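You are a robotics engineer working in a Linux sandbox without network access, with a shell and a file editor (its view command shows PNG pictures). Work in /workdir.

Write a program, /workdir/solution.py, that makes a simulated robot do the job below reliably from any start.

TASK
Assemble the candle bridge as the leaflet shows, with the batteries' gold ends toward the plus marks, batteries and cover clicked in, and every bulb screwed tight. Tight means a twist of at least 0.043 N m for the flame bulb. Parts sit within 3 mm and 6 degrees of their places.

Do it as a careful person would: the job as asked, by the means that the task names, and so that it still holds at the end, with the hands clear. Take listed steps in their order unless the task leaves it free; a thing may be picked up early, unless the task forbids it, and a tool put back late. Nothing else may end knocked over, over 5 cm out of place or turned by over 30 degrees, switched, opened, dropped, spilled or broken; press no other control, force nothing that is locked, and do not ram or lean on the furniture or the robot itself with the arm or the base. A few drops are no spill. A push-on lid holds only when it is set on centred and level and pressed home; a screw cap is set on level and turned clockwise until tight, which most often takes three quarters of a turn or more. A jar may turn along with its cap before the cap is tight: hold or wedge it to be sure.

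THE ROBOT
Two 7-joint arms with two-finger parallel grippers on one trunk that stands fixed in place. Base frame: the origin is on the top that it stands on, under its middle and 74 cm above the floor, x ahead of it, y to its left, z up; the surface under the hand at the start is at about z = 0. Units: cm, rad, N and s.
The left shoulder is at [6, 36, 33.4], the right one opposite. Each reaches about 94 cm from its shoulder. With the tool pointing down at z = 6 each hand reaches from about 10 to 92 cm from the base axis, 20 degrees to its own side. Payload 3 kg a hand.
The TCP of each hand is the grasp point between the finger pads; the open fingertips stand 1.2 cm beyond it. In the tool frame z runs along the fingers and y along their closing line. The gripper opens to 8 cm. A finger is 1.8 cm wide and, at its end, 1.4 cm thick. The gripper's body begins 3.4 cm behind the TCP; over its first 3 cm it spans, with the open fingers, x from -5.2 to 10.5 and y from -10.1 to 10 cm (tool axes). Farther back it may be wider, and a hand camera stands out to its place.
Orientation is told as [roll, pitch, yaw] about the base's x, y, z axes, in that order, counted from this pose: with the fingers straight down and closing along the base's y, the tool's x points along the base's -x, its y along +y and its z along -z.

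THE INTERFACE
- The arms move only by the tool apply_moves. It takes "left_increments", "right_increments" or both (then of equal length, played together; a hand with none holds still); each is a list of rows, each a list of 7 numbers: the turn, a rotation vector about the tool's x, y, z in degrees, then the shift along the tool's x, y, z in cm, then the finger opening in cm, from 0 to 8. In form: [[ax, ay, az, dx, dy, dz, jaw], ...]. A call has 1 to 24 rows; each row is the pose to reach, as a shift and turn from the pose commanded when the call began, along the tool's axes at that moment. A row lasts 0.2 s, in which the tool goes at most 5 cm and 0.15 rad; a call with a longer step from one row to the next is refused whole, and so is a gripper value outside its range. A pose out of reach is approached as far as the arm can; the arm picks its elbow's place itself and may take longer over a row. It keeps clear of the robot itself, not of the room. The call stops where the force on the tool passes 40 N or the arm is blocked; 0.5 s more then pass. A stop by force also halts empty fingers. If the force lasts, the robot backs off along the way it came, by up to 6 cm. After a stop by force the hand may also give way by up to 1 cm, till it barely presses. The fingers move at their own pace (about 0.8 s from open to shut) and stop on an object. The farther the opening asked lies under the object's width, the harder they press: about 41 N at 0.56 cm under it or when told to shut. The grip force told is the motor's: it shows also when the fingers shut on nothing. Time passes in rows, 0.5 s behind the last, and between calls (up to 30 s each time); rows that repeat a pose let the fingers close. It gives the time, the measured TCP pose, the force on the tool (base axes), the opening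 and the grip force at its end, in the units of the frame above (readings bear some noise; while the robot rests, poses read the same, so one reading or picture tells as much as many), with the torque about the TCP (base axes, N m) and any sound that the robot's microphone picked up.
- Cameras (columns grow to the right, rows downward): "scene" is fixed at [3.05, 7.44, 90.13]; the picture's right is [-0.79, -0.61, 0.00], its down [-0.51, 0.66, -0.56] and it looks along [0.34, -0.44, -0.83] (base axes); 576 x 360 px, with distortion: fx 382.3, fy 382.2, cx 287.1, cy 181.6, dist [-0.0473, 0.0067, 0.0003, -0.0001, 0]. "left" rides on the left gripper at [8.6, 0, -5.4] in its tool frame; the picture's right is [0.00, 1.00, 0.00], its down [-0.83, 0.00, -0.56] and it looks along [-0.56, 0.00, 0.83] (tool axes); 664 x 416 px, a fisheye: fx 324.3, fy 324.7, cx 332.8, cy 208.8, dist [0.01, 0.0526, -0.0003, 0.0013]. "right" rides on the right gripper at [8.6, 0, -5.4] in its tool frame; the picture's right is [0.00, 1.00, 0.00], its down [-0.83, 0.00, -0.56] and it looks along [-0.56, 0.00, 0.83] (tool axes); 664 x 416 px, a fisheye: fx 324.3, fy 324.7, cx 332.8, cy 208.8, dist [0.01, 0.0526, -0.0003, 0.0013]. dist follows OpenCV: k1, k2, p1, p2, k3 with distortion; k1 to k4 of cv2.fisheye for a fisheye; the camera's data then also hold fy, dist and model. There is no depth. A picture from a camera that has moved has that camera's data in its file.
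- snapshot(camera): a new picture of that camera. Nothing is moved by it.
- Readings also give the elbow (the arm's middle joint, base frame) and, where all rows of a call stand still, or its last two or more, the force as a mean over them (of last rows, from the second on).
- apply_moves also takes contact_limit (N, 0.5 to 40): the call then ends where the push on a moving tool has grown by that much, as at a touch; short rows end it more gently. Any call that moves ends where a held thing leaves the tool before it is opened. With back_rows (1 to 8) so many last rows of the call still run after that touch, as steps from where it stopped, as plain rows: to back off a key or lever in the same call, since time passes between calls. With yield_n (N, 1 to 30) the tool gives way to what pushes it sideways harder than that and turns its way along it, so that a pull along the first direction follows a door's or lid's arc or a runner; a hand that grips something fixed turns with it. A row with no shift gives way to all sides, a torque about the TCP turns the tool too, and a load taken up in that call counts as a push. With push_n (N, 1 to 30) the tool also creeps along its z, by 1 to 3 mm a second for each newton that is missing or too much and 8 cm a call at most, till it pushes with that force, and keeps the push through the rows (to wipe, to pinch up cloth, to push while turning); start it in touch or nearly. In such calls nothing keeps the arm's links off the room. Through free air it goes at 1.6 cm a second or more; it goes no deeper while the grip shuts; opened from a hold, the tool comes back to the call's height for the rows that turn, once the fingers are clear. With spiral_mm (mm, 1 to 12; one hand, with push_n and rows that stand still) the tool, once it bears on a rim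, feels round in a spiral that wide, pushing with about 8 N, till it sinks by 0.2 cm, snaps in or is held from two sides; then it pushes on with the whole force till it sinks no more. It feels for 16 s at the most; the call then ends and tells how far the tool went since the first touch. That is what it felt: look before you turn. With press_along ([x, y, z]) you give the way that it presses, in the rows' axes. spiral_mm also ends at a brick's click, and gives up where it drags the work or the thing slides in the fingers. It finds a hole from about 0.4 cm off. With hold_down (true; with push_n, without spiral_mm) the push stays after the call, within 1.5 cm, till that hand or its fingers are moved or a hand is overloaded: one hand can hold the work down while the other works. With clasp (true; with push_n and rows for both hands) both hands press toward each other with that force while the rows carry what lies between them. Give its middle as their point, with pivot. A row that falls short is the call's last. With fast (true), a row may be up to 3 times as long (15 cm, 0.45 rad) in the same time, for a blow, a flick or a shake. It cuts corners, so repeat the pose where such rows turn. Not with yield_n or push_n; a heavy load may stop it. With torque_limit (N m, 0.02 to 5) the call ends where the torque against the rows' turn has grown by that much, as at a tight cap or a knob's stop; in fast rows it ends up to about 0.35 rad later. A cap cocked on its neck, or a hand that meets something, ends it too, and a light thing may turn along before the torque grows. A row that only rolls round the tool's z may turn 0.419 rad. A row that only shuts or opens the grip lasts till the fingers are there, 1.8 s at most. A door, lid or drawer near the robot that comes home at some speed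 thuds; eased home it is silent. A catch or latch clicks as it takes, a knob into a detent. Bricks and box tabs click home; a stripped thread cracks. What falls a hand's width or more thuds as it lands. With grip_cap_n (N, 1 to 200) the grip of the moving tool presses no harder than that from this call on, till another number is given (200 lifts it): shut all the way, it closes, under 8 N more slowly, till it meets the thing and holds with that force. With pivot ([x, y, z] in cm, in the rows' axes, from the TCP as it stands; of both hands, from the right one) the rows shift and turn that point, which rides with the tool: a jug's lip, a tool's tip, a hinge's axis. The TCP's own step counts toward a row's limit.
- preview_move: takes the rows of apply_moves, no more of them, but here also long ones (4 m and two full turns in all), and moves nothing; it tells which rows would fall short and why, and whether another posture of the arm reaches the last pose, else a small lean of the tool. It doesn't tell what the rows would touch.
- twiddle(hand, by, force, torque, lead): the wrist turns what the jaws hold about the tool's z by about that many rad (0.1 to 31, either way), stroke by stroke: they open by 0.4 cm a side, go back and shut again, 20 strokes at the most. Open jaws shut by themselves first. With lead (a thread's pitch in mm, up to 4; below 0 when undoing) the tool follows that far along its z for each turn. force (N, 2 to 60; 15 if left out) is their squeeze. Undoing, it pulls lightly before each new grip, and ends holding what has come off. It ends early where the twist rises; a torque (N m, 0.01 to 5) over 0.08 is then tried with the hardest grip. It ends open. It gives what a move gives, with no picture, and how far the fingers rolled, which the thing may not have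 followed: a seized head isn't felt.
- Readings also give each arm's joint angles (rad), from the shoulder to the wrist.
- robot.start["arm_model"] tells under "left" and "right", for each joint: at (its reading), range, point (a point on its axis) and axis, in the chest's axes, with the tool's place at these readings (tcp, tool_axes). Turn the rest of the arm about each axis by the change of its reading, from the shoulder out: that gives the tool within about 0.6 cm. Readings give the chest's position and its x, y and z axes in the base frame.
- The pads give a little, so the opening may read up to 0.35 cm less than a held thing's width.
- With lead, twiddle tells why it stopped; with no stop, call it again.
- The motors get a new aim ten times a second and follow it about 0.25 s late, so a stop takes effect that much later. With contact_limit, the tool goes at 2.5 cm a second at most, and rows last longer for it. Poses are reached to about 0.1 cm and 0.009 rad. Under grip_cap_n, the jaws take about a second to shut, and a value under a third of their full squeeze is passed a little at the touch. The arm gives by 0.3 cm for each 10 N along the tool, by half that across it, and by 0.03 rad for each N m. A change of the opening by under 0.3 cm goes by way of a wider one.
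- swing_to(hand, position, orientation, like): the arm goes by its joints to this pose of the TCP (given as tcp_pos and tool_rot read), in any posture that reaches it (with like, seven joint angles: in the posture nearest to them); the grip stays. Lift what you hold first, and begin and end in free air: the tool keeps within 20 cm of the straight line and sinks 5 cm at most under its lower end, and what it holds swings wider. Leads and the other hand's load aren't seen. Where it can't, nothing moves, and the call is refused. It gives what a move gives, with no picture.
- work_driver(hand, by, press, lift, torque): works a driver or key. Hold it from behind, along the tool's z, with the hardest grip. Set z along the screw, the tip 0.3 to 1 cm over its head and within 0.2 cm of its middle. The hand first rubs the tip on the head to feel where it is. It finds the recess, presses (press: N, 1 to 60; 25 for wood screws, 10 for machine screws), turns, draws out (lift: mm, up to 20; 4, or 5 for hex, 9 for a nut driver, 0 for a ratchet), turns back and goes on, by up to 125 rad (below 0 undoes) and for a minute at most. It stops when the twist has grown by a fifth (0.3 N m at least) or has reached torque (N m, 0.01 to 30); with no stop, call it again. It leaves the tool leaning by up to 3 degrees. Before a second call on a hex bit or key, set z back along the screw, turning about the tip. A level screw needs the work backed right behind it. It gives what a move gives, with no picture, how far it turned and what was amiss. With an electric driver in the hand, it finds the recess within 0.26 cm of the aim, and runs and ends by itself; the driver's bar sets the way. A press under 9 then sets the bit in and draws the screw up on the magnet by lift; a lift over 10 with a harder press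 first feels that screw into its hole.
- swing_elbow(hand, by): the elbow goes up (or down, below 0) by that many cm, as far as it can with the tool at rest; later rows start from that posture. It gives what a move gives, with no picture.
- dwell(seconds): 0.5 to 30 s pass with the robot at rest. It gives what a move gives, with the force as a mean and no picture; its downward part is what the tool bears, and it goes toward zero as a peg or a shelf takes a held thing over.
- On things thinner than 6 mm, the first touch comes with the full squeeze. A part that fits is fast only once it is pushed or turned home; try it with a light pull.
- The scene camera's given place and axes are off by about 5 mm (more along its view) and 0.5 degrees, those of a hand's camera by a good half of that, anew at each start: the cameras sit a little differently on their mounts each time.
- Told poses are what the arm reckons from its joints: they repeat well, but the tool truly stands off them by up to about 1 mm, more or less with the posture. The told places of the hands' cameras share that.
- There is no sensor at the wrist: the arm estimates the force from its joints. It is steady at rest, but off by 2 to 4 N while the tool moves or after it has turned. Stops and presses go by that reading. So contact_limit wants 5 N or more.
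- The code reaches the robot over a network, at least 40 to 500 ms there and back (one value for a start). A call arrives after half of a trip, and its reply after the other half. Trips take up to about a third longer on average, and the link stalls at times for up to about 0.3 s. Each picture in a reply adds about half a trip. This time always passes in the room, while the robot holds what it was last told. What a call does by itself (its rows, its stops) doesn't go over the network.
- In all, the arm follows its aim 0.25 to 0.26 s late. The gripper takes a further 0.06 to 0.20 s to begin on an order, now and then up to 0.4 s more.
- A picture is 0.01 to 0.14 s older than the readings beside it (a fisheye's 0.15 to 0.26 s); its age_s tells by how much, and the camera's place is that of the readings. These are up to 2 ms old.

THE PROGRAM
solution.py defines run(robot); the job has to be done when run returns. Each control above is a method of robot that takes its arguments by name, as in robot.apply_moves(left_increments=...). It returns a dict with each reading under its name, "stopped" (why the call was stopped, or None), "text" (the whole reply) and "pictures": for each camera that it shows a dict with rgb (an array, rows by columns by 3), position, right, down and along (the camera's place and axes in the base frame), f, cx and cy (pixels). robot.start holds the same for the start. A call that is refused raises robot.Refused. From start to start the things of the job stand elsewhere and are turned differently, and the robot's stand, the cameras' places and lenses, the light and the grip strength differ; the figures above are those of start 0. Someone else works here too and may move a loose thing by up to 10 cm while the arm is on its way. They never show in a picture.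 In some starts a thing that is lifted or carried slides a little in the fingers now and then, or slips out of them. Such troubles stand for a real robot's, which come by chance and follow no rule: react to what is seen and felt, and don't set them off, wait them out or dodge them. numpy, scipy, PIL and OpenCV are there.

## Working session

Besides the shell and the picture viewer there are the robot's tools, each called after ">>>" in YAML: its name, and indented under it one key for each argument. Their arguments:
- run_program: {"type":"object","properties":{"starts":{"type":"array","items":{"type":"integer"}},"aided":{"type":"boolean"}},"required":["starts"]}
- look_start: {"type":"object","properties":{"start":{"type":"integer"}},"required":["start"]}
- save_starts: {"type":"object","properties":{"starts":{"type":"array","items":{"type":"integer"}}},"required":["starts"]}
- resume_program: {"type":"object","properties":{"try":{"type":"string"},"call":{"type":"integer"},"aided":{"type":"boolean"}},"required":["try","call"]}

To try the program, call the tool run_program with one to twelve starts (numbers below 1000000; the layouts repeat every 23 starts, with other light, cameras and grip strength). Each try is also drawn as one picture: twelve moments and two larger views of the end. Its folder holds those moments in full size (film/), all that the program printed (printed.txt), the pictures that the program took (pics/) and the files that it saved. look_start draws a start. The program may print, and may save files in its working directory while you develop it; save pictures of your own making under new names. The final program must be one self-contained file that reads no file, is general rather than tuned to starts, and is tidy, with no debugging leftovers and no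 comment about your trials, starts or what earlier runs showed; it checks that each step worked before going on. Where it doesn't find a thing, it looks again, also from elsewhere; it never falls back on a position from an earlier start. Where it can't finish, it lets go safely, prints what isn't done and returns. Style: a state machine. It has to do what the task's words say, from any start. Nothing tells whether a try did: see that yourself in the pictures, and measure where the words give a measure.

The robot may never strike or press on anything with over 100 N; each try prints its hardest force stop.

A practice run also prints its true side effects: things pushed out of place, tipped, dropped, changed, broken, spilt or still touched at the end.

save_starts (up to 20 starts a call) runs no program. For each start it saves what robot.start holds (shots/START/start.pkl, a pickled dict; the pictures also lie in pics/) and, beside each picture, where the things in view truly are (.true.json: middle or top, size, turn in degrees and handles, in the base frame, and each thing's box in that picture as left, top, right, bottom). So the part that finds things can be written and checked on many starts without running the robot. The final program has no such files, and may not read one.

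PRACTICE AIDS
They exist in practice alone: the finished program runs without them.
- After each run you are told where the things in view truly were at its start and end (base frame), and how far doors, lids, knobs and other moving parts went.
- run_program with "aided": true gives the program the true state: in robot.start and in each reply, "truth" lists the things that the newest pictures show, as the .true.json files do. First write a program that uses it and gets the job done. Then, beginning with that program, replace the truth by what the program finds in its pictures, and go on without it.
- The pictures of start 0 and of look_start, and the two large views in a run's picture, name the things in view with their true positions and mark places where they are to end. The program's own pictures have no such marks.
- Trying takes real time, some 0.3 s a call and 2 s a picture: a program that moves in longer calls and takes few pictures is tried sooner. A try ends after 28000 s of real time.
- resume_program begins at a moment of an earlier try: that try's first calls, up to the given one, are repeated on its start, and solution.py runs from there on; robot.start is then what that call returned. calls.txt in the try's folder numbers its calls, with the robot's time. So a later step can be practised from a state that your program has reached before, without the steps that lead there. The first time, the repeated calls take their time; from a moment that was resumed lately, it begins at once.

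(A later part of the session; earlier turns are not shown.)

```bash
cd /workdir && cat src/i_hand.py
```

```text
# ---------------------------------------------------------------- the robot

SQUEEZE = {BATTERY: 25, COVER: 25, RING: 20, SLEEVE: 20, BULB: 15}   # N
TIGHT = 0.06   # N m, with a margin over the twist that is asked for
PITCH = 1.5    # mm, of the bulbs' thread


class Refusal(Trouble):
    """The robot did not take a call."""


class Link:
    """Passes calls on to the robot; keeps its newest readings and what its microphone has heard."""

    def __init__(self, robot):
        self.robot, self.readings, self.heard = robot, dict(robot.start), ""

    def call(self, control, **arguments):
        try:
            reply = getattr(self.robot, control)(**arguments)
        except self.robot.Refused as refusal:
            raise Refusal(f"{control} was refused: {refusal}") from None
        self.readings.update(reply)
        self.heard += "".join(row for row in reply["text"].splitlines() if row.startswith("heard"))
        return reply


class Hand:
    """One arm with its gripper and camera."""

    def __init__(self, link, name):
        self.link, self.name, self.jaw = link, name, 8.0
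        self.held = None   # the part in the fingers, in the tool's frame
        start = link.readings
        self.arm = Arm(start["arm_model"][name], Pose(vec(*start["chest position"]), np.array(start["chest axes"]).T))
        self.camera = Camera(start["pictures"][name], self.pose)

    def reading(self, key):
        return np.array(self.link.readings[f"{self.name}_{key}"], float)

    @property
    def pose(self):
        return Pose(self.reading("tcp_pos"), Rotation.from_euler("xyz", self.reading("tool_rot")).as_matrix() @ TOOL_DOWN)

    @property
    def q(self):
        return self.reading("joint angles")

    @property
    def opening(self):
        return float(self.reading("opening"))

    def play(self, poses, **options):
        """Plays the poses as rows, till a touch or the end of the arm's reach."""
        for first in range(0, len(poses), 24):
            steps = [self.pose.inverse().times(pose) for pose in poses[first:first + 24]]
            rows = [[*np.degrees(to_rotvec(step.R)).tolist(), *step.p.tolist(), self.jaw] for step in steps]
            reply = self.link.call("apply_moves", **{f"{self.name}_increments": rows}, **options)
            if reply["stopped"] and "as was asked" not in reply["stopped"]:
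                raise Trouble(reply["stopped"])
            if reply["stopped"] or "out of reach" in reply["text"]:
                break

    def move(self, pose):
        self.play(line([self.pose, pose], 2.5))
        distance, angle = self.pose.gap(pose)
        if distance > 0.5 or angle > 0.06:
            raise Trouble("a pose is out of reach")

    def feel(self, pose, force, step=0.5):
        """Goes toward the pose till it meets something; tells by how much it fell short."""
        self.play(line([self.pose, pose], step), contact_limit=force)
        return self.pose.gap(pose)[0]

    def set_jaw(self, opening, **options):
        self.jaw = min(float(opening), 8.0)
        self.play([self.pose] * 2, **options)

    def swing(self, q, pose=None, splits=4):
        """Goes by the joints to a posture. A swing that bows far off its straight line or is refused is halved;
        the shortest go by rows."""
        goal, middle = pose or self.arm.pose(q), (self.q + q) / 2
        way = self.arm.joints(np.linspace(self.q, q, 12))[2]
        if norm(way - np.linspace(way[0], way[-1], 12)).max() < 9 and way[[0, -1], 2].min() - way[:, 2].min() < 3:
            angles = Rotation.from_matrix(goal.R @ TOOL_DOWN).as_euler("xyz")
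            with contextlib.suppress(Refusal):
                reply = self.link.call("swing_to", hand=self.name, position=goal.p.tolist(), orientation=angles.tolist(),
                                       like=q.tolist())
                if reply["stopped"]:
                    raise Trouble(reply["stopped"])
                return
        if splits and np.abs(q - middle).max() > 0.1:
            self.swing(middle, None, splits - 1)
            self.swing(q, pose, splits - 1)
        else:
            self.move(goal)
            if np.abs(self.q - q).max() > 0.5:
                raise Trouble("the arm does not get into the posture")

    def look(self):
        self.link.call("dwell", seconds=0.5)
        rgb = self.link.call("snapshot", camera=self.name)["pictures"][self.name]["rgb"]
        return View(rgb, self.camera, self.pose, self.opening, self.held)

    def twist(self):
        """One stroke of turning a bulb clockwise; tells how far the fingers rolled, and whether it was tight."""
        reply = self.link.call("twiddle", hand=self.name, by=STROKE, force=SQUEEZE[BULB], torque=TIGHT, lead=PITCH)
        self.jaw = self.opening
        tight = "torque asked for" in (reply["stopped"] or "")
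        return reply["fingers rolled"], tight
```

```bash
cd /workdir && cat src/j_job.py
```

```text
# ---------------------------------------------------------------- the job

SEEN = 0.2
PARKING = {"left": Pose(vec(21, 75, 42), tool_axes(1.0)), "right": Pose(vec(21, -75, 42), tool_axes(-1.0))}
# Where else to try a part that sits up on the rim of its seat: along the camera's view and across it.
SECOND_TRIES = [(0, 0), (0, 0), (0.2, 0), (-0.2, 0), (0, 0.2), (0, -0.2)]
MOST_SURVEYS, MOST_TROUBLES = 5, 30   # surveys for one seat, troubles in all

State = enum.Enum("State", "SURVEY CHOOSE LOOK PICK CARRY ALIGN INSERT RELEASE CHECK PRESS SCREW RECOVER FINISH END")


def survey_poses(middle, number):
    """Hands and poses from which the cameras see the workplace; they differ from one survey to the next."""
    shift = vec(np.sin(2.4 * number), np.cos(2.4 * number)) * (3, 7) * (number > 0)
    for x, z, pitch, offsets in ((55, 40, 0.3, (40, 14, -14, -40)), (33, 42, 0.58, (-38, -13, 13, 38))):
        for offset in offsets:
            place = vec(x, middle + offset) + shift
            name = "left" if place[1] > (-12 if offset == max(offsets) else 0) else "right"
            yield name, Pose(vec(*place, z), tool_axes(np.clip(heading(place - BASES[name]), -0.7, 0.7), pitch))


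def near(place, radius):
    return lambda places: norm((places - place)[..., :2]) < radius


class Job:
    """The state machine: each state is a method that does one step and names the next state."""

    def __init__(self, robot):
        self.link = Link(robot)
        self.hands = {name: Hand(self.link, name) for name in HANDS}
        self.hand = self.hands["left"]
        self.middle = np.mean([hand.pose.p[1] for hand in self.hands.values()])
        self.scene = self.planner = None
        self.seat = self.transfer = self.stance = None
        self.support = self.goal = None   # what the held part is to be laid on, and its pose in that thing's frame
        self.grasp = None                 # the held part's pose in the tool's frame, as gripped or after a slide
        self.height = None                # of the part over its seat, as last seen
        self.surveys = self.idle_surveys = self.troubles = self.misses = 0

    def run(self):
        state = State.SURVEY
        while state is not State.END:
            try:
                state = self.step(state)
            except Trouble as trouble:
                print(f"{state.name.lower()}: {trouble}")
                self.troubles += 1
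                state = State.CHOOSE if state is State.RECOVER and self.scene else State.RECOVER
            if self.troubles >= MOST_TROUBLES and state is not State.END:
                state = State.FINISH

    @property
    def held(self):
        return self.transfer and self.hands[self.transfer.pick.hand].held

    def step(self, state):
        return getattr(self, state.name.lower())()

    # ------------------------------------------------------------ moving

    def use(self, name):
        """Takes a hand into work, with the other one out of its way."""
        for other in HANDS:
            if other != name:
                self.park(other)
        self.hand = self.hands[name]

    def park(self, name):
        self.hand = self.hands[name]
        if self.hand.pose.gap(PARKING[name])[0] > 2:
            self.travel(PARKING[name])

    def travel(self, pose, q=None):
        hand = self.hand
        if q is None:
            (q,), (strain,) = hand.arm.easiest(*stacked([pose]))
            if strain == np.inf:
                raise Trouble("no posture reaches that pose")
        points = [PALM_POINTS, finger_points(hand.opening)]
        if hand.held:
            points.append(hand.held.pose.apply(hand.held.kind.hull))
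        route = Route(self.planner, hand.name, hand.q, q, np.vstack(points)).find() if self.planner else [q]
        if not route:
            raise Trouble("no clear route")
        for posture in route[:-1]:
            hand.swing(posture)
        hand.swing(q, pose)

    def farthest(self, q, start, ends):
        """The first of the ends that the arm reaches straight from the start, and its posture there."""
        for end in ends:
            posture = self.planner.along(self.hand.name, q, start, end)
            if posture is not None:
                return end, posture
        return ends[-1], None

    def approach(self, stance, outposts):
        """Travels to the first of the outposts from which the hand can go straight on to the stance."""
        self.use(stance.hand)
        self.stance = stance
        self.travel(*self.farthest(stance.q, stance.pose, [*outposts, stance.before]))

    def withdraw(self, height):
        """Rises by that much, or as far as there is room."""
        pose = self.hand.pose
        ends = [pose.raised(share * height) for share in (1, 0.8, 0.6, 0.4)]
        self.hand.play(line([pose, self.farthest(self.hand.q, pose, [*ends, pose.raised(2)])[0]], 2.0))

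    # ------------------------------------------------------------ seeing

    def shows(self, views, thing, *but):
        return (evidence(thing, views, self.scene.things(thing, *but)) or 0) > SEEN

    def locate_bridge(self, views):
        """Fits the bridge anew; if it isn't about where it was, it is looked for round about."""
        bridge = self.scene.bridge
        for attempt in range(4):
            if attempt == 1:
                found = candidates(BRIDGE, views, [self.scene.leaflet], near(bridge.pose.p, 16), 3)
            if attempt and not found:
                break
            guess = found.pop(0) if attempt else Thing(BRIDGE, bridge.pose)
            before, bridge.pose = bridge.pose, guess.pose
            fit(bridge, views, (0.3, 0.3, 0.08, 0, 0, 0.015), self.scene.things(bridge), span=10)
            if agreement(bridge, views, self.scene.things(bridge)) > 0.48:
                return
            bridge.pose = before
        self.scene.stale = True
        raise Trouble("the bridge is not to be seen at its place")

    def locate(self, part, views):
        """Fits a loose part anew; if it isn't about where it was, it is looked for round about."""
        others, place = self.scene.things(part), part.pose.p
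        if refine(part, views, others) and self.shows(views[-1:], part):
            return True
        for found in find(part.kind, 1, views[-1:], others, near(place, 14), SEEN):
            part.pose = found.pose
            return True
        self.scene.loose.remove(part)
        self.scene.stale = True
        return False

    def locate_held(self, view):
        """Fits the part in the fingers, where it may have slid down or swung a little."""
        held = self.held
        if abs(self.hand.opening - self.transfer.grip.width) > 0.5:
            raise Trouble(f"the {held.kind.name} has left the fingers")
        part = Thing(held.kind, view.tool.times(self.grasp))
        fit(part, [View(view.rgb, view.camera, view.tool, view.opening)], (0.04, 0.04, 0.3, 0.02, 0.02, 0), span=10)
        held.pose = view.tool.inverse().times(part.pose)
        if held.pose.gap(self.grasp)[0] > 0.2:
            self.grasp = held.pose

    def height_on_seat(self, part, views):
        """How high the views show the part over its seat; None unless it is squarely there."""
        seated = part.pose = self.scene.part_at(self.seat).pose
        fit(part, views, (0.1, 0.1, 0.4, 0.03, 0.03, 0.03), self.scene.things(self.seat), span=16)
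        offset, askew = part.pose.p - seated.p, norm(to_rotvec(motion(part.kind, seated, part.pose).R))
        if self.shows(views, part, self.seat) and norm(offset[:2]) < 0.4 and askew < (0.1 if self.seat.fast else 0.2):
            return offset[2]

    # ------------------------------------------------------------ the states

    def survey(self):
        """Looks over the whole workplace and takes stock."""
        if self.idle_surveys == MOST_SURVEYS:
            return State.FINISH
        views, working = [], self.hand
        for name, pose in sorted(survey_poses(self.middle, self.surveys), key=lambda entry: entry[0] != working.name):
            with contextlib.suppress(Trouble):
                self.use(name)
                self.travel(pose)
                views.append(self.hand.look())
                self.hand.camera.tints.append(table_tint(views[-1].rgb))
        self.surveys += 1
        self.idle_surveys += 1
        if self.scene:
            self.locate_bridge(views)
            self.seat.filled = self.seat.filled or self.shows(views, self.scene.part_at(self.seat))
        else:
            bridges = candidates(BRIDGE, views, [], lambda places: np.abs(places[:, 0] - 32) < 40) if views else []
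            if not bridges:
                return State.SURVEY
            calibrate(views, bridges[0])
            mat = find_mat(views)
            self.scene = Scene(bridges[0], mat, find_leaflet(views, mat))
            self.planner = Planner(self.scene, {name: hand.arm for name, hand in self.hands.items()})
        self.scene.take_stock(views, self.held)
        return State.CHOOSE

    def choose(self):
        """Takes up the leaflet's next step, and plans how a part gets there."""
        self.stance = None
        self.seat = next((seat for seat in self.scene.seats if not seat.done), None)
        if not self.seat:
            return State.FINISH
        if self.scene.stale:
            return State.SURVEY
        if self.held:
            return State.CARRY
        if self.seat.filled:
            return State.CHECK
        self.transfer = self.planner.next_transfer(self.seat)
        if not self.transfer:
            print(f"no way to the {self.seat.name} yet")
            self.planner.shunned.clear()
            return State.SURVEY
        return State.LOOK

    def look(self):
        """Comes up to the part and measures it from close by."""
        part, grip, pick = self.transfer.part, self.transfer.grip, self.transfer.pick
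        self.approach(pick, [pick.pose.backed(by) for by in (13, 10, 7)])
        self.hand.jaw, planned, views = grip.opening, part.pose, []
        for by in (7, 4):
            views.append(self.hand.look())
            if not self.locate(part, views):
                return State.CHOOSE
            tool = motion(part.kind, planned, part.pose).times(pick.pose)
            distance, angle = pick.pose.gap(tool)
            if distance > 1.5 or angle > 0.3 or not self.planner.has_room(pick.hand, tool, grip.opening, part):
                return State.CHOOSE
            self.stance = pick._replace(pose=tool)
            self.hand.move(tool.backed(by))
        return State.PICK

    def pick(self):
        """Closes the fingers on the part and lifts it."""
        hand, part, grip = self.hand, self.transfer.part, self.transfer.grip
        if hand.feel(self.stance.pose, 10) > 0.3:
            raise Trouble(f"the hand met something on its way to the {part.kind.name}")
        hand.set_jaw(0, grip_cap_n=SQUEEZE[part.kind])
        if abs(hand.opening - grip.width) > 0.4:
            raise Trouble(f"the fingers closed to {hand.opening:.1f} cm at the {part.kind.name}")
        self.scene.loose.remove(part)
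        error = hand.pose.inverse().times(self.stance.pose)
        self.grasp = grip.pose.inverse().nudged(np.hstack([error.p, to_rotvec(error.R)]) * (1, 0, 1, 0, 1, 0))
        hand.held = Thing(part.kind, self.grasp)
        self.withdraw(6)
        self.locate_held(hand.look())
        return State.CARRY

    def carry(self):
        """Brings the part over its place, in a stance that suits how it lies in the fingers."""
        self.use(self.transfer.pick.hand)
        self.stance = None
        stance, self.support, self.goal = self.planner.placing(self.transfer, self.held)
        self.approach(stance, [stance.before.raised(by) for by in (5, 3)])
        self.misses = 0
        return State.ALIGN

    def aim(self):
        """The tool's pose at which the part is to be let go."""
        return self.support.pose.times(self.goal).times(self.held.pose.inverse())

    def align(self):
        """Measures the part in the fingers and the bridge, from higher up and from just over the place."""
        views, hover = [], norm(self.stance.before.p - self.stance.pose.p)
        for _ in range(2):
            views.append(self.hand.look())
            self.locate_held(views[-1])
            if self.support is self.scene.bridge:
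                self.locate_bridge(views)
            distance, angle = self.aim().gap(self.stance.pose)
            if distance > 1.0 or angle > 0.12 or not self.planner.has_room(self.hand.name, self.aim(), self.hand.opening):
                self.troubles += 1
                return State.CARRY
            aside = self.aim().R[:, 1]
            along, across = SECOND_TRIES[self.misses]
            self.hand.move(self.aim().raised(hover).shifted(along * cross(aside, UP) + across * aside))
        return State.INSERT

    def insert(self):
        """Lowers the part by feel; if it sits up on a rim, it is tried again a little aside."""
        hand, start = self.hand, self.hand.pose
        end = start.at_height(self.aim().p[2])
        depth = start.p[2] - end.p[2]
        gentle = start.raised(-min(depth, 1.6))
        if hand.feel(gentle, 6, 0.2) < 0.15 and depth > 1.6:
            hand.feel(end, 8)
        if hand.pose.p[2] - end.p[2] < max(0.5 * (depth - 1), 0.2):
            return State.SCREW if self.turns_in_place() else State.RELEASE
        hand.move(start)
        self.misses += 1
        if self.misses == len(SECOND_TRIES):
            raise Trouble(f"the {self.held.kind.name} does not go onto its place")
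        return State.ALIGN

    def turns_in_place(self):
        """Whether the hand holds the bulb along its axis and has room for a stroke."""
        pose = self.hand.pose
        return (self.support is self.scene.bridge and along_bulb(self.held.kind, self.held.pose.inverse())
                and self.planner.along(self.hand.name, self.hand.q, pose, pose.rolled(STROKE)) is not None)

    def release(self):
        """Lets go and rises; a part that was only set aside is measured where it lies."""
        part, self.hand.held = Thing(self.held.kind, self.hand.pose.times(self.held.pose)), None
        self.hand.set_jaw(self.hand.opening + 1.5 * SLACK)
        if self.support is self.scene.bridge:
            self.seat.filled = True
            self.withdraw(max(7, self.seat.entry + 1))
            return State.CHECK
        part.set_aside = self.transfer.part.set_aside + 1
        self.scene.loose.append(part)
        self.withdraw(8)
        self.locate(part, [self.hand.look()])
        return State.CHOOSE

    def check(self):
        """Looks whether the part sits on its seat, if need be from two places, and what is left to do to it."""
        seat, part, views = self.seat, self.scene.part_at(self.seat), []
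        for lift in (2, 7):
            if views or norm(self.hand.pose.p - part.pose.p) > 16:
                self.approach(self.planner.over(seat, self.hand.name, max(seat.entry, 6) + lift, LEANS[:7], 6, 0), [])
            views.append(self.hand.look())
            self.locate_bridge(views)
            self.height = self.height_on_seat(part, views)
            if self.height is not None and self.height < (0.45 if seat.fast else 1.2):
                if not seat.fast:
                    return State.SCREW if seat.kind is BULB else State.PRESS
                seat.done, self.idle_surveys = True, 0
                print(f"done: {seat.name}")
                return State.CHOOSE
        print(f"the {seat.name} is not on its seat")
        seat.empty()
        self.scene.loose.append(part)
        self.locate(part, views)
        return State.CHOOSE

    def press(self):
        """Presses a battery or the cover home with shut fingers."""
        top = (self.seat.kind.corners @ self.seat.pose.R[2]).max()
        stance = self.planner.over(self.seat, self.hand.name, top, LEANS[:5], 0, 2.5)
        self.approach(stance, [stance.before.raised(3)])
        hand = self.hand
        hand.set_jaw(0)
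        self.link.heard = ""
        hand.move(stance.before)
        hand.feel(stance.pose.raised(-0.4), 16, 0.2)
        self.seat.fast = "snap" in self.link.heard or hand.pose.p[2] - stance.pose.p[2] < 0.2
        hand.move(stance.before)
        hand.jaw = 6.0
        self.withdraw(5)
        if not self.seat.fast:
            raise Trouble(f"the {self.seat.name} did not click in")
        return State.CHECK

    def screw(self):
        """Turns the bulb in, stroke by stroke, till two strokes in a row meet the twist of a tight one."""
        if not self.held:
            stance = self.planner.over(self.seat, self.hand.name, self.height - 1.0, [0], 3.2, 4.2, STROKE)
            self.approach(stance, [stance.before.raised(3)])
            self.hand.set_jaw(3.2)
            self.hand.move(stance.before)
            self.hand.feel(stance.pose, 8)
        hand, pose, tight_strokes = self.hand, self.hand.pose, 0
        hand.held, self.seat.filled = None, True
        for _ in range(24):
            rolled, tight = hand.twist()
            tight_strokes = tight_strokes + 1 if tight else 0
            if tight_strokes == 2:
                self.seat.fast = True
                break
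            pose = pose.raised(-0.1 * PITCH * rolled / (2 * np.pi))
            hand.move(pose)
        self.withdraw(7)
        if not self.seat.fast:
            raise Trouble(f"the {self.seat.name} does not get tight")
        return State.CHECK

    def recover(self):
        """Gets the hand clear after a trouble, and keeps from the stance in which it came."""
        hand, stance, self.stance = self.hand, self.stance, None
        if not self.scene:
            return State.SURVEY
        if stance:
            self.planner.shunned.append(stance)
        self.link.call("dwell", seconds=0.5)
        if hand.held and abs(hand.opening - self.transfer.grip.width) > 0.5:
            hand.held, self.scene.stale = None, True
        if not hand.held:
            hand.set_jaw(max(hand.opening + GAP, 3))
        if hand.pose.p[2] < 24:
            self.withdraw(8)
        return State.CHOOSE

    def finish(self):
        """Lets go of what is held, takes the hands away and tells what is not done."""
        if self.held:
            with contextlib.suppress(Trouble):
                self.approach(self.transfer.pick, [])
                self.hand.feel(self.transfer.pick.pose, 6)
                self.hand.held = None
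                self.hand.set_jaw(self.transfer.grip.opening)
                self.withdraw(8)
        for name in HANDS:
            with contextlib.suppress(Trouble):
                self.park(name)
        left = [seat.name for seat in (self.scene.seats if self.scene else leaflet_steps()) if not seat.done]
        print("not done: " + ", ".join(left) if left else "the candle bridge is assembled")
        return State.END


def run(robot):
    Job(robot).run()
```

```bash
cd /workdir && cat src/c_shapes.py src/e_find.py src/f_table.py
```

```text
# ---------------------------------------------------------------- shapes

class Solid:
    """A convex body of one colour, with points along its edges and over its faces."""

    def __init__(self, corners, colour=None, spacing=0.5):
        corners = np.asarray(corners, float)
        hull = ConvexHull(corners)
        self.colour = colour
        self.corners = corners[hull.vertices]
        self.middle, self.half = (corners.min(0) + corners.max(0)) / 2, np.ptp(corners, axis=0) / 2
        self.radius = norm(corners - self.middle).max()
        self.planes = np.unique(hull.equations.round(5) + 0.0, axis=0)
        normals = hull.equations[:, :3]
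        edges = []
        for face, neighbours in enumerate(hull.neighbors):
            for other in neighbours[(neighbours > face) & (normals[neighbours] @ normals[face] < 0.9999)]:
                a, b = corners[np.intersect1d(hull.simplices[face], hull.simplices[other])]
                count = max(1, round(norm(b - a) / spacing))
                edges += [[a + (b - a) * (i + 0.5) / count, unit(b - a), normals[face], normals[other]]
                          for i in range(count)]
        self.edges = np.array(edges)
        triangles = corners[hull.simplices]
        areas = norm(cross(triangles[:, 1] - triangles[:, 0], triangles[:, 2] - triangles[:, 0])) / 2
        count = int(areas.sum() / spacing ** 2) + 1
        faces = np.searchsorted(np.cumsum(areas), (np.arange(count) + 0.5) * areas.sum() / count)
        shares = np.random.default_rng(0).dirichlet([1, 1, 1], count)
        self.skin = np.stack([np.einsum("nk,nkj->nj", shares, triangles[faces]), normals[faces]], 1)

    def distance(self, points):
        """How far the points lie outside, at the least; below zero inside."""
        return (self.planes[:, :3] @ points.T + self.planes[:, 3:]).max(0)

    def hides(self, points, eye, margin):
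        """Whether the body, grown by the margin, stands between each point and the eye."""
        rate = self.planes[:, :3] @ (eye - points).T + 1e-12
        crossing = (margin - self.planes[:, 3:] - self.planes[:, :3] @ points.T) / rate
        return np.where(rate < 0, crossing, 0).max(0) < np.where(rate > 0, crossing, 1).min(0)


def box(xs, ys, zs, colour=None, spacing=0.5):
    return Solid(list(itertools.product(xs, ys, zs)), colour, spacing)


def lathe(profile, colour=None, at=(0.0, 0.0), spacing=0.35, sides=24):
    """A round body along z, from pairs of height and radius."""
    angles = np.arange(sides) * 2 * np.pi / sides
    return Solid([[at[0] + r * np.cos(a), at[1] + r * np.sin(a), z] for z, r in profile for a in angles], colour, spacing)


def rod(radius, low, high, colour=None, **options):
    return lathe([(low, radius), (high, radius)], colour, **options)


def evenly(rows, count):
    """So many rows, with their points (the first entry of each) as far apart as can be."""
    chosen, gaps = [], np.full(len(rows), np.inf)
    for _ in range(count):
        chosen.append(gaps.argmax())
        gaps = np.minimum(gaps, norm(rows[:, 0] - rows[chosen[-1], 0]))
    return rows[chosen]


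class Kind:
    """The shape of a sort of thing, in its own frame; z is the axis of the round ones."""

    def __init__(self, name, solids, is_round=False):
        self.name, self.solids, self.is_round = name, solids, is_round
        self.corners = np.concatenate([solid.corners for solid in solids])
        self.radius = norm(self.corners).max()
        self.edges = np.concatenate([solid.edges for solid in solids])
        self.edge_colours = np.concatenate([[solid.colour or ""] * len(solid.edges) for solid in solids])
        self.skin = np.concatenate([solid.skin for solid in solids])
        self.hull = evenly(np.vstack([self.edges[:, 0], self.skin[:, 0]])[:, None], 150)[:, 0]
        self.probes = {}
        for colour in dict.fromkeys(solid.colour for solid in solids if solid.colour):
            skin = evenly(np.concatenate([solid.skin for solid in solids if solid.colour == colour]), 20)
            edges = evenly(self.edges[self.edge_colours == colour], 20)
            self.probes[colour] = skin[:, 0] - 0.2 * skin[:, 1], edges[:, 0] + 0.9 * unit(edges[:, 2] + edges[:, 3])


def in_line(rays, middle, radius):
    """Whether unit rays from the origin pass through a ball."""
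    return (rays @ middle) ** 2 > middle @ middle - radius ** 2


class Thing:
    """One thing of a kind, at a pose."""

    def __init__(self, kind, pose):
        self.kind, self.pose = kind, pose
        self.set_aside = 0

    @property
    def axis(self):
        return self.pose.R[:, 2]

    @property
    def foot(self):
        return self.pose.apply(self.kind.corners)[:, 2].min()

    def distance(self, points, within=4.0):
        """Distance of the points from the thing, told only up to `within`."""
        local = self.pose.R.T @ (points - self.pose.p).T
        result = np.full(len(points), within, float)
        for solid in self.kind.solids:
            near = np.flatnonzero((np.abs(local - solid.middle[:, None]) < solid.half[:, None] + within).all(0))
            result[near] = np.minimum(result[near], solid.distance(local[:, near].T))
        return result

    def hides(self, points, eye, margin=0.0):
        points, eye = self.pose.local(points), self.pose.local(eye)
        rays, hidden = unit(points - eye), np.zeros(len(points), bool)
        for solid in self.kind.solids:
            near = in_line(rays, solid.middle - eye, solid.radius + margin)
            if near.any():
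                hidden[near] |= solid.hides(points[near], eye, margin)
        return hidden


# The bridge's frame: x toward the plus marks, y from the battery box toward the posts, z up from the table.
POSTS = [vec(x, 3.5, 14.8 - 2.2 * abs(x) / 6) for x in (-12, 12, -6, 6, 0)]
POST_LENGTH = 7.0
BOX_Y = -3.6

BRIDGE = Kind("bridge", [
    box((-5.75, 5.75), (BOX_Y - 1.62, BOX_Y + 1.62), (1.2, 2.12), "black"),
    box((-16, 16), (-6.5, 6.5), (0, 1.2), "white", 0.8),
    *[box((x - 0.15, x + 0.15), (BOX_Y - 1.28, BOX_Y + 1.28), (2.12, 3.0), "black") for x in (-5.63, 0, 5.63)],
    *[box((x - 3, x + 3), (1, 6), (1.2, top - POST_LENGTH), "white", 0.8) for x, _, top in POSTS],
    *[rod(0.73, top - POST_LENGTH, top - 1.2, at=(x, y), spacing=0.7, sides=16) for x, y, top in POSTS],
    *[rod(0.73, top - 1.2, top, "gold", at=(x, y), spacing=0.5, sides=16) for x, y, top in POSTS],
    *[rod(0.46, top - 0.02, top + 0.02, at=(x, y), sides=12) for x, y, top in POSTS]])
BATTERY = Kind("battery", [rod(1.29, 0.96, 2.39, "gold"), rod(1.29, -2.39, 0.96, "green")], True)
COVER = Kind("cover", [box((-6.2, 6.2), (-2, 2), (-1.55, 1.55), "blue"),
                       box((-6.0, 6.0), (-0.42, 0.42), (1.5, 1.58), "gold")])
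RING = Kind("drip ring", [lathe([(-0.54, 1.89), (-0.44, 2.0), (0.44, 2.0), (0.54, 1.89)], "gold", sides=28),
                          rod(0.84, -0.55, 0.55)], True)
SLEEVE = Kind("sleeve", [rod(1.14, -2.88, 2.88, "red"), rod(0.82, -2.9, 2.9)], True)
BULB = Kind("bulb", [lathe([(-1.78, 0.46), (-0.72, 1.0), (0.35, 1.0), (1.55, 0.585), (2.6, 0.12)], "amber", spacing=0.3),
                     lathe([(-2.6, 0.2), (-2.35, 0.455), (-1.78, 0.455)], spacing=0.2, sides=16)], True)


# ---------------------------------------------------------------- finding things

LYING = turn(vec(0, 1, 0), np.pi / 2)


def stances(kind):
    """The ways in which the kind rests on a level surface, before any turn about the vertical."""
    return [np.eye(3), LYING] if kind in (BATTERY, SLEEVE, BULB) else [np.eye(3)]


def likeness(kind, places, axes, views, others):
    """How well the views show the kind's colours at each of the poses, and not round about them."""
    inside, around = np.zeros((2, len(kind.probes), 2, len(places)))
    for view in views:
        near = view.shows(places, others, -1.2)
        nearness = 30 / norm(places[near] - view.pose.p)
        for row, (colour, probes) in enumerate(kind.probes.items()):
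            pixels = view.project(np.concatenate(probes) @ np.swapaxes(axes[near], 1, 2) + places[near, None])
            seen = view.sample(view.colour("open"), pixels)
            shares = np.stack([seen * view.sample(view.colour(colour), pixels), seen]) * nearness[:, None]
            for sums, half in zip((inside, around), np.split(shares, 2, -1)):
                sums[row][:, near] += half.mean(-1)
    return np.mean((inside[:, 0] / (inside[:, 1] + 0.2)) * (1 - around[:, 0] / (around[:, 1] + 1e-6)), 0)


def guesses(kind, views, where, random, count=3000):
    """Resting poses that put the kind's first colour on pixels of that colour."""
    colour, (probes, _) = next(iter(kind.probes.items()))
    places, axes = [], []
    for view in views:
        share = view.colour(colour) * view.colour("open")
        weights = np.cumsum(share * (1.01 - cv2.blur(share, (25, 25))) ** 2 + 1e-7, dtype=float)
        rows, columns = np.unravel_index(np.searchsorted(weights, random.uniform(0, weights[-1], count)), share.shape)
        R = turn(UP, random.uniform(-np.pi, np.pi, count)) @ random.choice(stances(kind), count)
        lift = 0 if kind is BRIDGE else random.choice([0, 0, 0, 0, 0.8, 1.2, 1.2, 3.4], count)
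        offsets = rotate(R, random.choice(probes, count))
        heights = lift - (R[:, 2] @ kind.corners.T).min(1) * (kind is not BRIDGE) + offsets[:, 2]
        places.append(view.on_level(np.stack([columns, rows], 1), heights[:, None]) - offsets)
        axes.append(R)
    places, axes = np.concatenate(places), np.concatenate(axes)
    chosen = random.permutation(np.flatnonzero(where(places)))[:count]
    return places[chosen], axes[chosen]


def candidates(kind, views, others, where, most=30):
    """The poses at which the colours agree best, found by letting guesses wander."""
    random = np.random.default_rng(0)
    places, axes = guesses(kind, views, where, random)
    spread = vec(1, 1, 0, 0, 0, 0.12) if kind is BRIDGE else vec(0.7, 0.7, 0.3, 0.05, 0.05, 0.9 / kind.radius)
    for width in (1, 0.7, 0.5, 0.3, 0):
        feet = places[:, 2] + (axes[:, 2] @ kind.corners.T).min(1)
        merit = likeness(kind, places, axes, views, others) - 0.04 * np.abs(feet) + 0.2 * np.minimum(feet, 0)
        best = []
        while len(best) < most and len(merit) and merit.max() > 0.1:
            best.append(merit.argmax())
            alike = axes[:, :, 2] @ axes[best[-1], :, 2]
            merit[(norm(places[:, :2] - places[best[-1], :2]) < 1.8) & ((np.abs(alike) if kind is SLEEVE else alike) > 0.5)] = 0
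        if not best or not width:
            return [Thing(kind, Pose(places[i], axes[i])) for i in best]
        steps = width * spread * random.normal(size=(len(best), 50, 6)) * (np.arange(50) > 0)[:, None]
        places = (places[best, None] + steps[..., :3]).reshape(-1, 3)
        axes = from_rotvec(steps[..., 3:].reshape(-1, 3)) @ np.repeat(axes[best], 50, 0)


def evidence(thing, views, others):
    """How well edges and colours show the thing at its pose, from 0 to about 1; None if nothing would."""
    traces = [found for found in (trace(view, thing, others, 1) for view in views) if found]
    if not traces:
        return None
    strength = np.concatenate([found.strength.max(1) for found in traces]).mean()
    drop = np.concatenate([found.drop[found.coloured].max(1) for found in traces])
    colours = likeness(thing.kind, thing.pose.p[None], thing.pose.R[None], views, others)[0]
    return np.sqrt(colours) * strength * drop.sum() / (len(drop) + 10)


def agreement(thing, views, others):
    """The share of the thing's edges that the views show right where they are expected."""
    traces = [found for found in (trace(view, thing, others, 3) for view in views) if found]
    places, strengths = np.hstack([np.zeros((2, 0)), *(found.match(np.zeros(len(found.points)), 1.5) for found in traces)])
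    return np.sum((np.abs(places) < 1) & (strengths > 0.15)) / (len(places) + 8)


def at_rest(thing, slack):
    """The nearest pose in which the thing rests squarely, if it is within so many rad of one."""
    for stance in stances(thing.kind):
        up = stance[2] if stance[2, 2] or not thing.kind.is_round else unit(thing.pose.R[2] * vec(1, 1, 0))
        up = thing.pose.R @ up
        if thing.kind in (BATTERY, RING, SLEEVE) and up[2] < 0:
            up = -up
        if up[2] > np.cos(slack):
            return Pose(thing.pose.p, from_rotvec(cross(up, UP) / np.sinc(np.arccos(min(up[2], 1)) / np.pi)) @ thing.pose.R)


def refine(thing, views, others, span=8):
    """Fits a loose part freely, then lets it rest squarely, and on the table, where it nearly does."""
    turning = 1.0 / thing.kind.radius
    if not fit(thing, views, (0.4, 0.4, 0.3, 0.08, 0.08, 0.4 * turning), others, span):
        return False
    square = at_rest(thing, 0.15)
    if square:
        thing.pose = square
        on_table = thing.foot < 0.4
        thing.pose = square.raised(-thing.foot * on_table)
        fit(thing, views, (0.3, 0.3, 0.2 * (not on_table), 0, 0, 0.2 * turning), others, rough=False)
    return True


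def motion(kind, old, new):
    """The rigid motion from one pose of a part to another, without any spin of a round part about its axis."""
    R = new.R @ old.R.T
    if kind.is_round:
        a, b = old.R[:, 2], new.R[:, 2]
        R = from_rotvec(unit(cross(a, b)) * np.arccos(np.clip(a @ b, -1, 1)))
    return Pose(new.p - R @ old.p, R)


def overlap(a, b):
    """How deep two things reach into each other."""
    return -min(one.distance(other.pose.apply(other.kind.skin[:, 0])).min() for one, other in ((a, b), (b, a)))


def rules_out(known, thing):
    """Whether a thing can't be there besides a known one: it is the same one again, or reaches into it."""
    again = known.kind is thing.kind and norm((known.pose.p - thing.pose.p)[:2]) < 1.5 * thing.kind.corners[:, 1].max()
    return again or overlap(thing, known) > 0.5


def find(kind, count, views, others, where, least):
    """Up to so many more things of the kind, besides the others; their evidence is at least `least`."""
    found, rivals = [], []
    for thing in candidates(kind, views, others, where, 8 + 3 * count):
        if refine(thing, views, others, 5) and where(thing.pose.p[None])[0]:
            thing.evidence = evidence(thing, views, others) or 0
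            rivals.append(thing)
    for thing in sorted(rivals, key=lambda thing: -thing.evidence):
        known = [*others, *found]
        if (len(found) < count and thing.evidence >= least and not any(rules_out(other, thing) for other in known)
                and (evidence(thing, views, known) or 0) >= least):
            found.append(thing)
    return found


# ---------------------------------------------------------------- the table

CELL = 0.4
FLOOR = np.stack(np.meshgrid(np.arange(-12, 80, CELL), np.arange(-110, 110, CELL), [0.0], indexing="ij"), -1)[:, :, 0]
MAT = Kind("mat", [box((-17, 17), (-36, 36), (-0.02, 0), "mat", 2.0)])
LEAFLET = Kind("leaflet", [box((0, 0.1), (-21, 21), (0, 29.7), "white", 1.0)])


def find_mat(views):
    """The green mat, which lies square to the robot."""
    points = FLOOR[::2, ::2]
    green = sum(view.colour_at("mat", points) * view.colour_at("open", points) for view in views)
    seen = sum(view.colour_at("open", points) for view in views)
    filled = ndimage.uniform_filter(green / (seen + 0.1), np.rint(np.ptp(MAT.corners[:, :2], axis=0) / (2 * CELL)).astype(int))
    mat = Thing(MAT, Pose(points[np.unravel_index(filled.argmax(), filled.shape)], np.eye(3)))
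    fit(mat, views, (1.5, 1.5, 0, 0, 0, 0.01), span=30)
    return mat


def find_leaflet(views, mat):
    """The leaflet, which leans back from the far edge of the mat."""
    tries = [Thing(LEAFLET, mat.pose.times(Pose(vec(16.7, y, 0.9), turn(vec(0, 1, 0), 0.545)))) for y in np.arange(-6, 6.1, 1.2)]
    for leaflet in tries:
        fit(leaflet, views, (0.4, 0.5, 0.01, 0, 0.003, 0.02), span=12)
    return max(tries, key=lambda leaflet: evidence(leaflet, views, ()) or 0)


class Clutter:
    """Where the table bears low things that have no model here, such as racks and trays."""

    HEIGHTS = {"things": 1.3, "dark wood": 2.1}

    def __init__(self):
        self.covered = {colour: np.zeros(FLOOR.shape[:2], bool) for colour in self.HEIGHTS}
        self.gaps = {}

    def update(self, views, others):
        """A cell is bare if any view shows it so; it takes two views to call it covered."""
        points = FLOOR.reshape(-1, 3)
        counts, shares = np.zeros(len(points)), np.ones((len(self.HEIGHTS), len(points)))
        for view in views:
            cells = np.flatnonzero(norm(points - view.pose.p) < 1.6 * view.pose.p[2])
            cells = cells[view.shows(points[cells], others, 0.25)]
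            counts[cells] += 1
            for row, (colour, height) in zip(shares, self.HEIGHTS.items()):
                samples = [view.colour_at(colour, points[cells] + z * UP) for z in (0.1, 0.6 * height)]
                row[cells] = np.minimum(row[cells], np.minimum(*samples))
        for row, colour in zip(shares, self.HEIGHTS):
            covered = (row > 0.4) & ((counts > 1) | self.covered[colour].ravel())
            self.covered[colour] = ndimage.binary_opening(covered.reshape(FLOOR.shape[:2]), np.ones((2, 2)))
            self.gaps[colour] = CELL * (ndimage.distance_transform_edt(~self.covered[colour])
                                        - ndimage.distance_transform_edt(self.covered[colour]))

    def distance(self, points, above):
        """How far the points lie from the clutter that is higher than `above`; its middle may bear pegs."""
        cells = np.clip(np.rint((points[..., :2] - FLOOR[0, 0, :2]) / CELL).astype(int), 0, np.array(FLOOR.shape[:2]) - 1)
        gaps = {colour: gaps[cells[..., 0], cells[..., 1]] for colour, gaps in self.gaps.items()}
        layers = [(gaps[colour], height) for colour, height in self.HEIGHTS.items() if height > above + 0.6]
        if above < 0.4:
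            layers.append((gaps["things"] + 1.4, 3.0))
        return np.min([points[..., 2] + 9, *(np.maximum(gap, points[..., 2] - height) for gap, height in layers)], 0)
```

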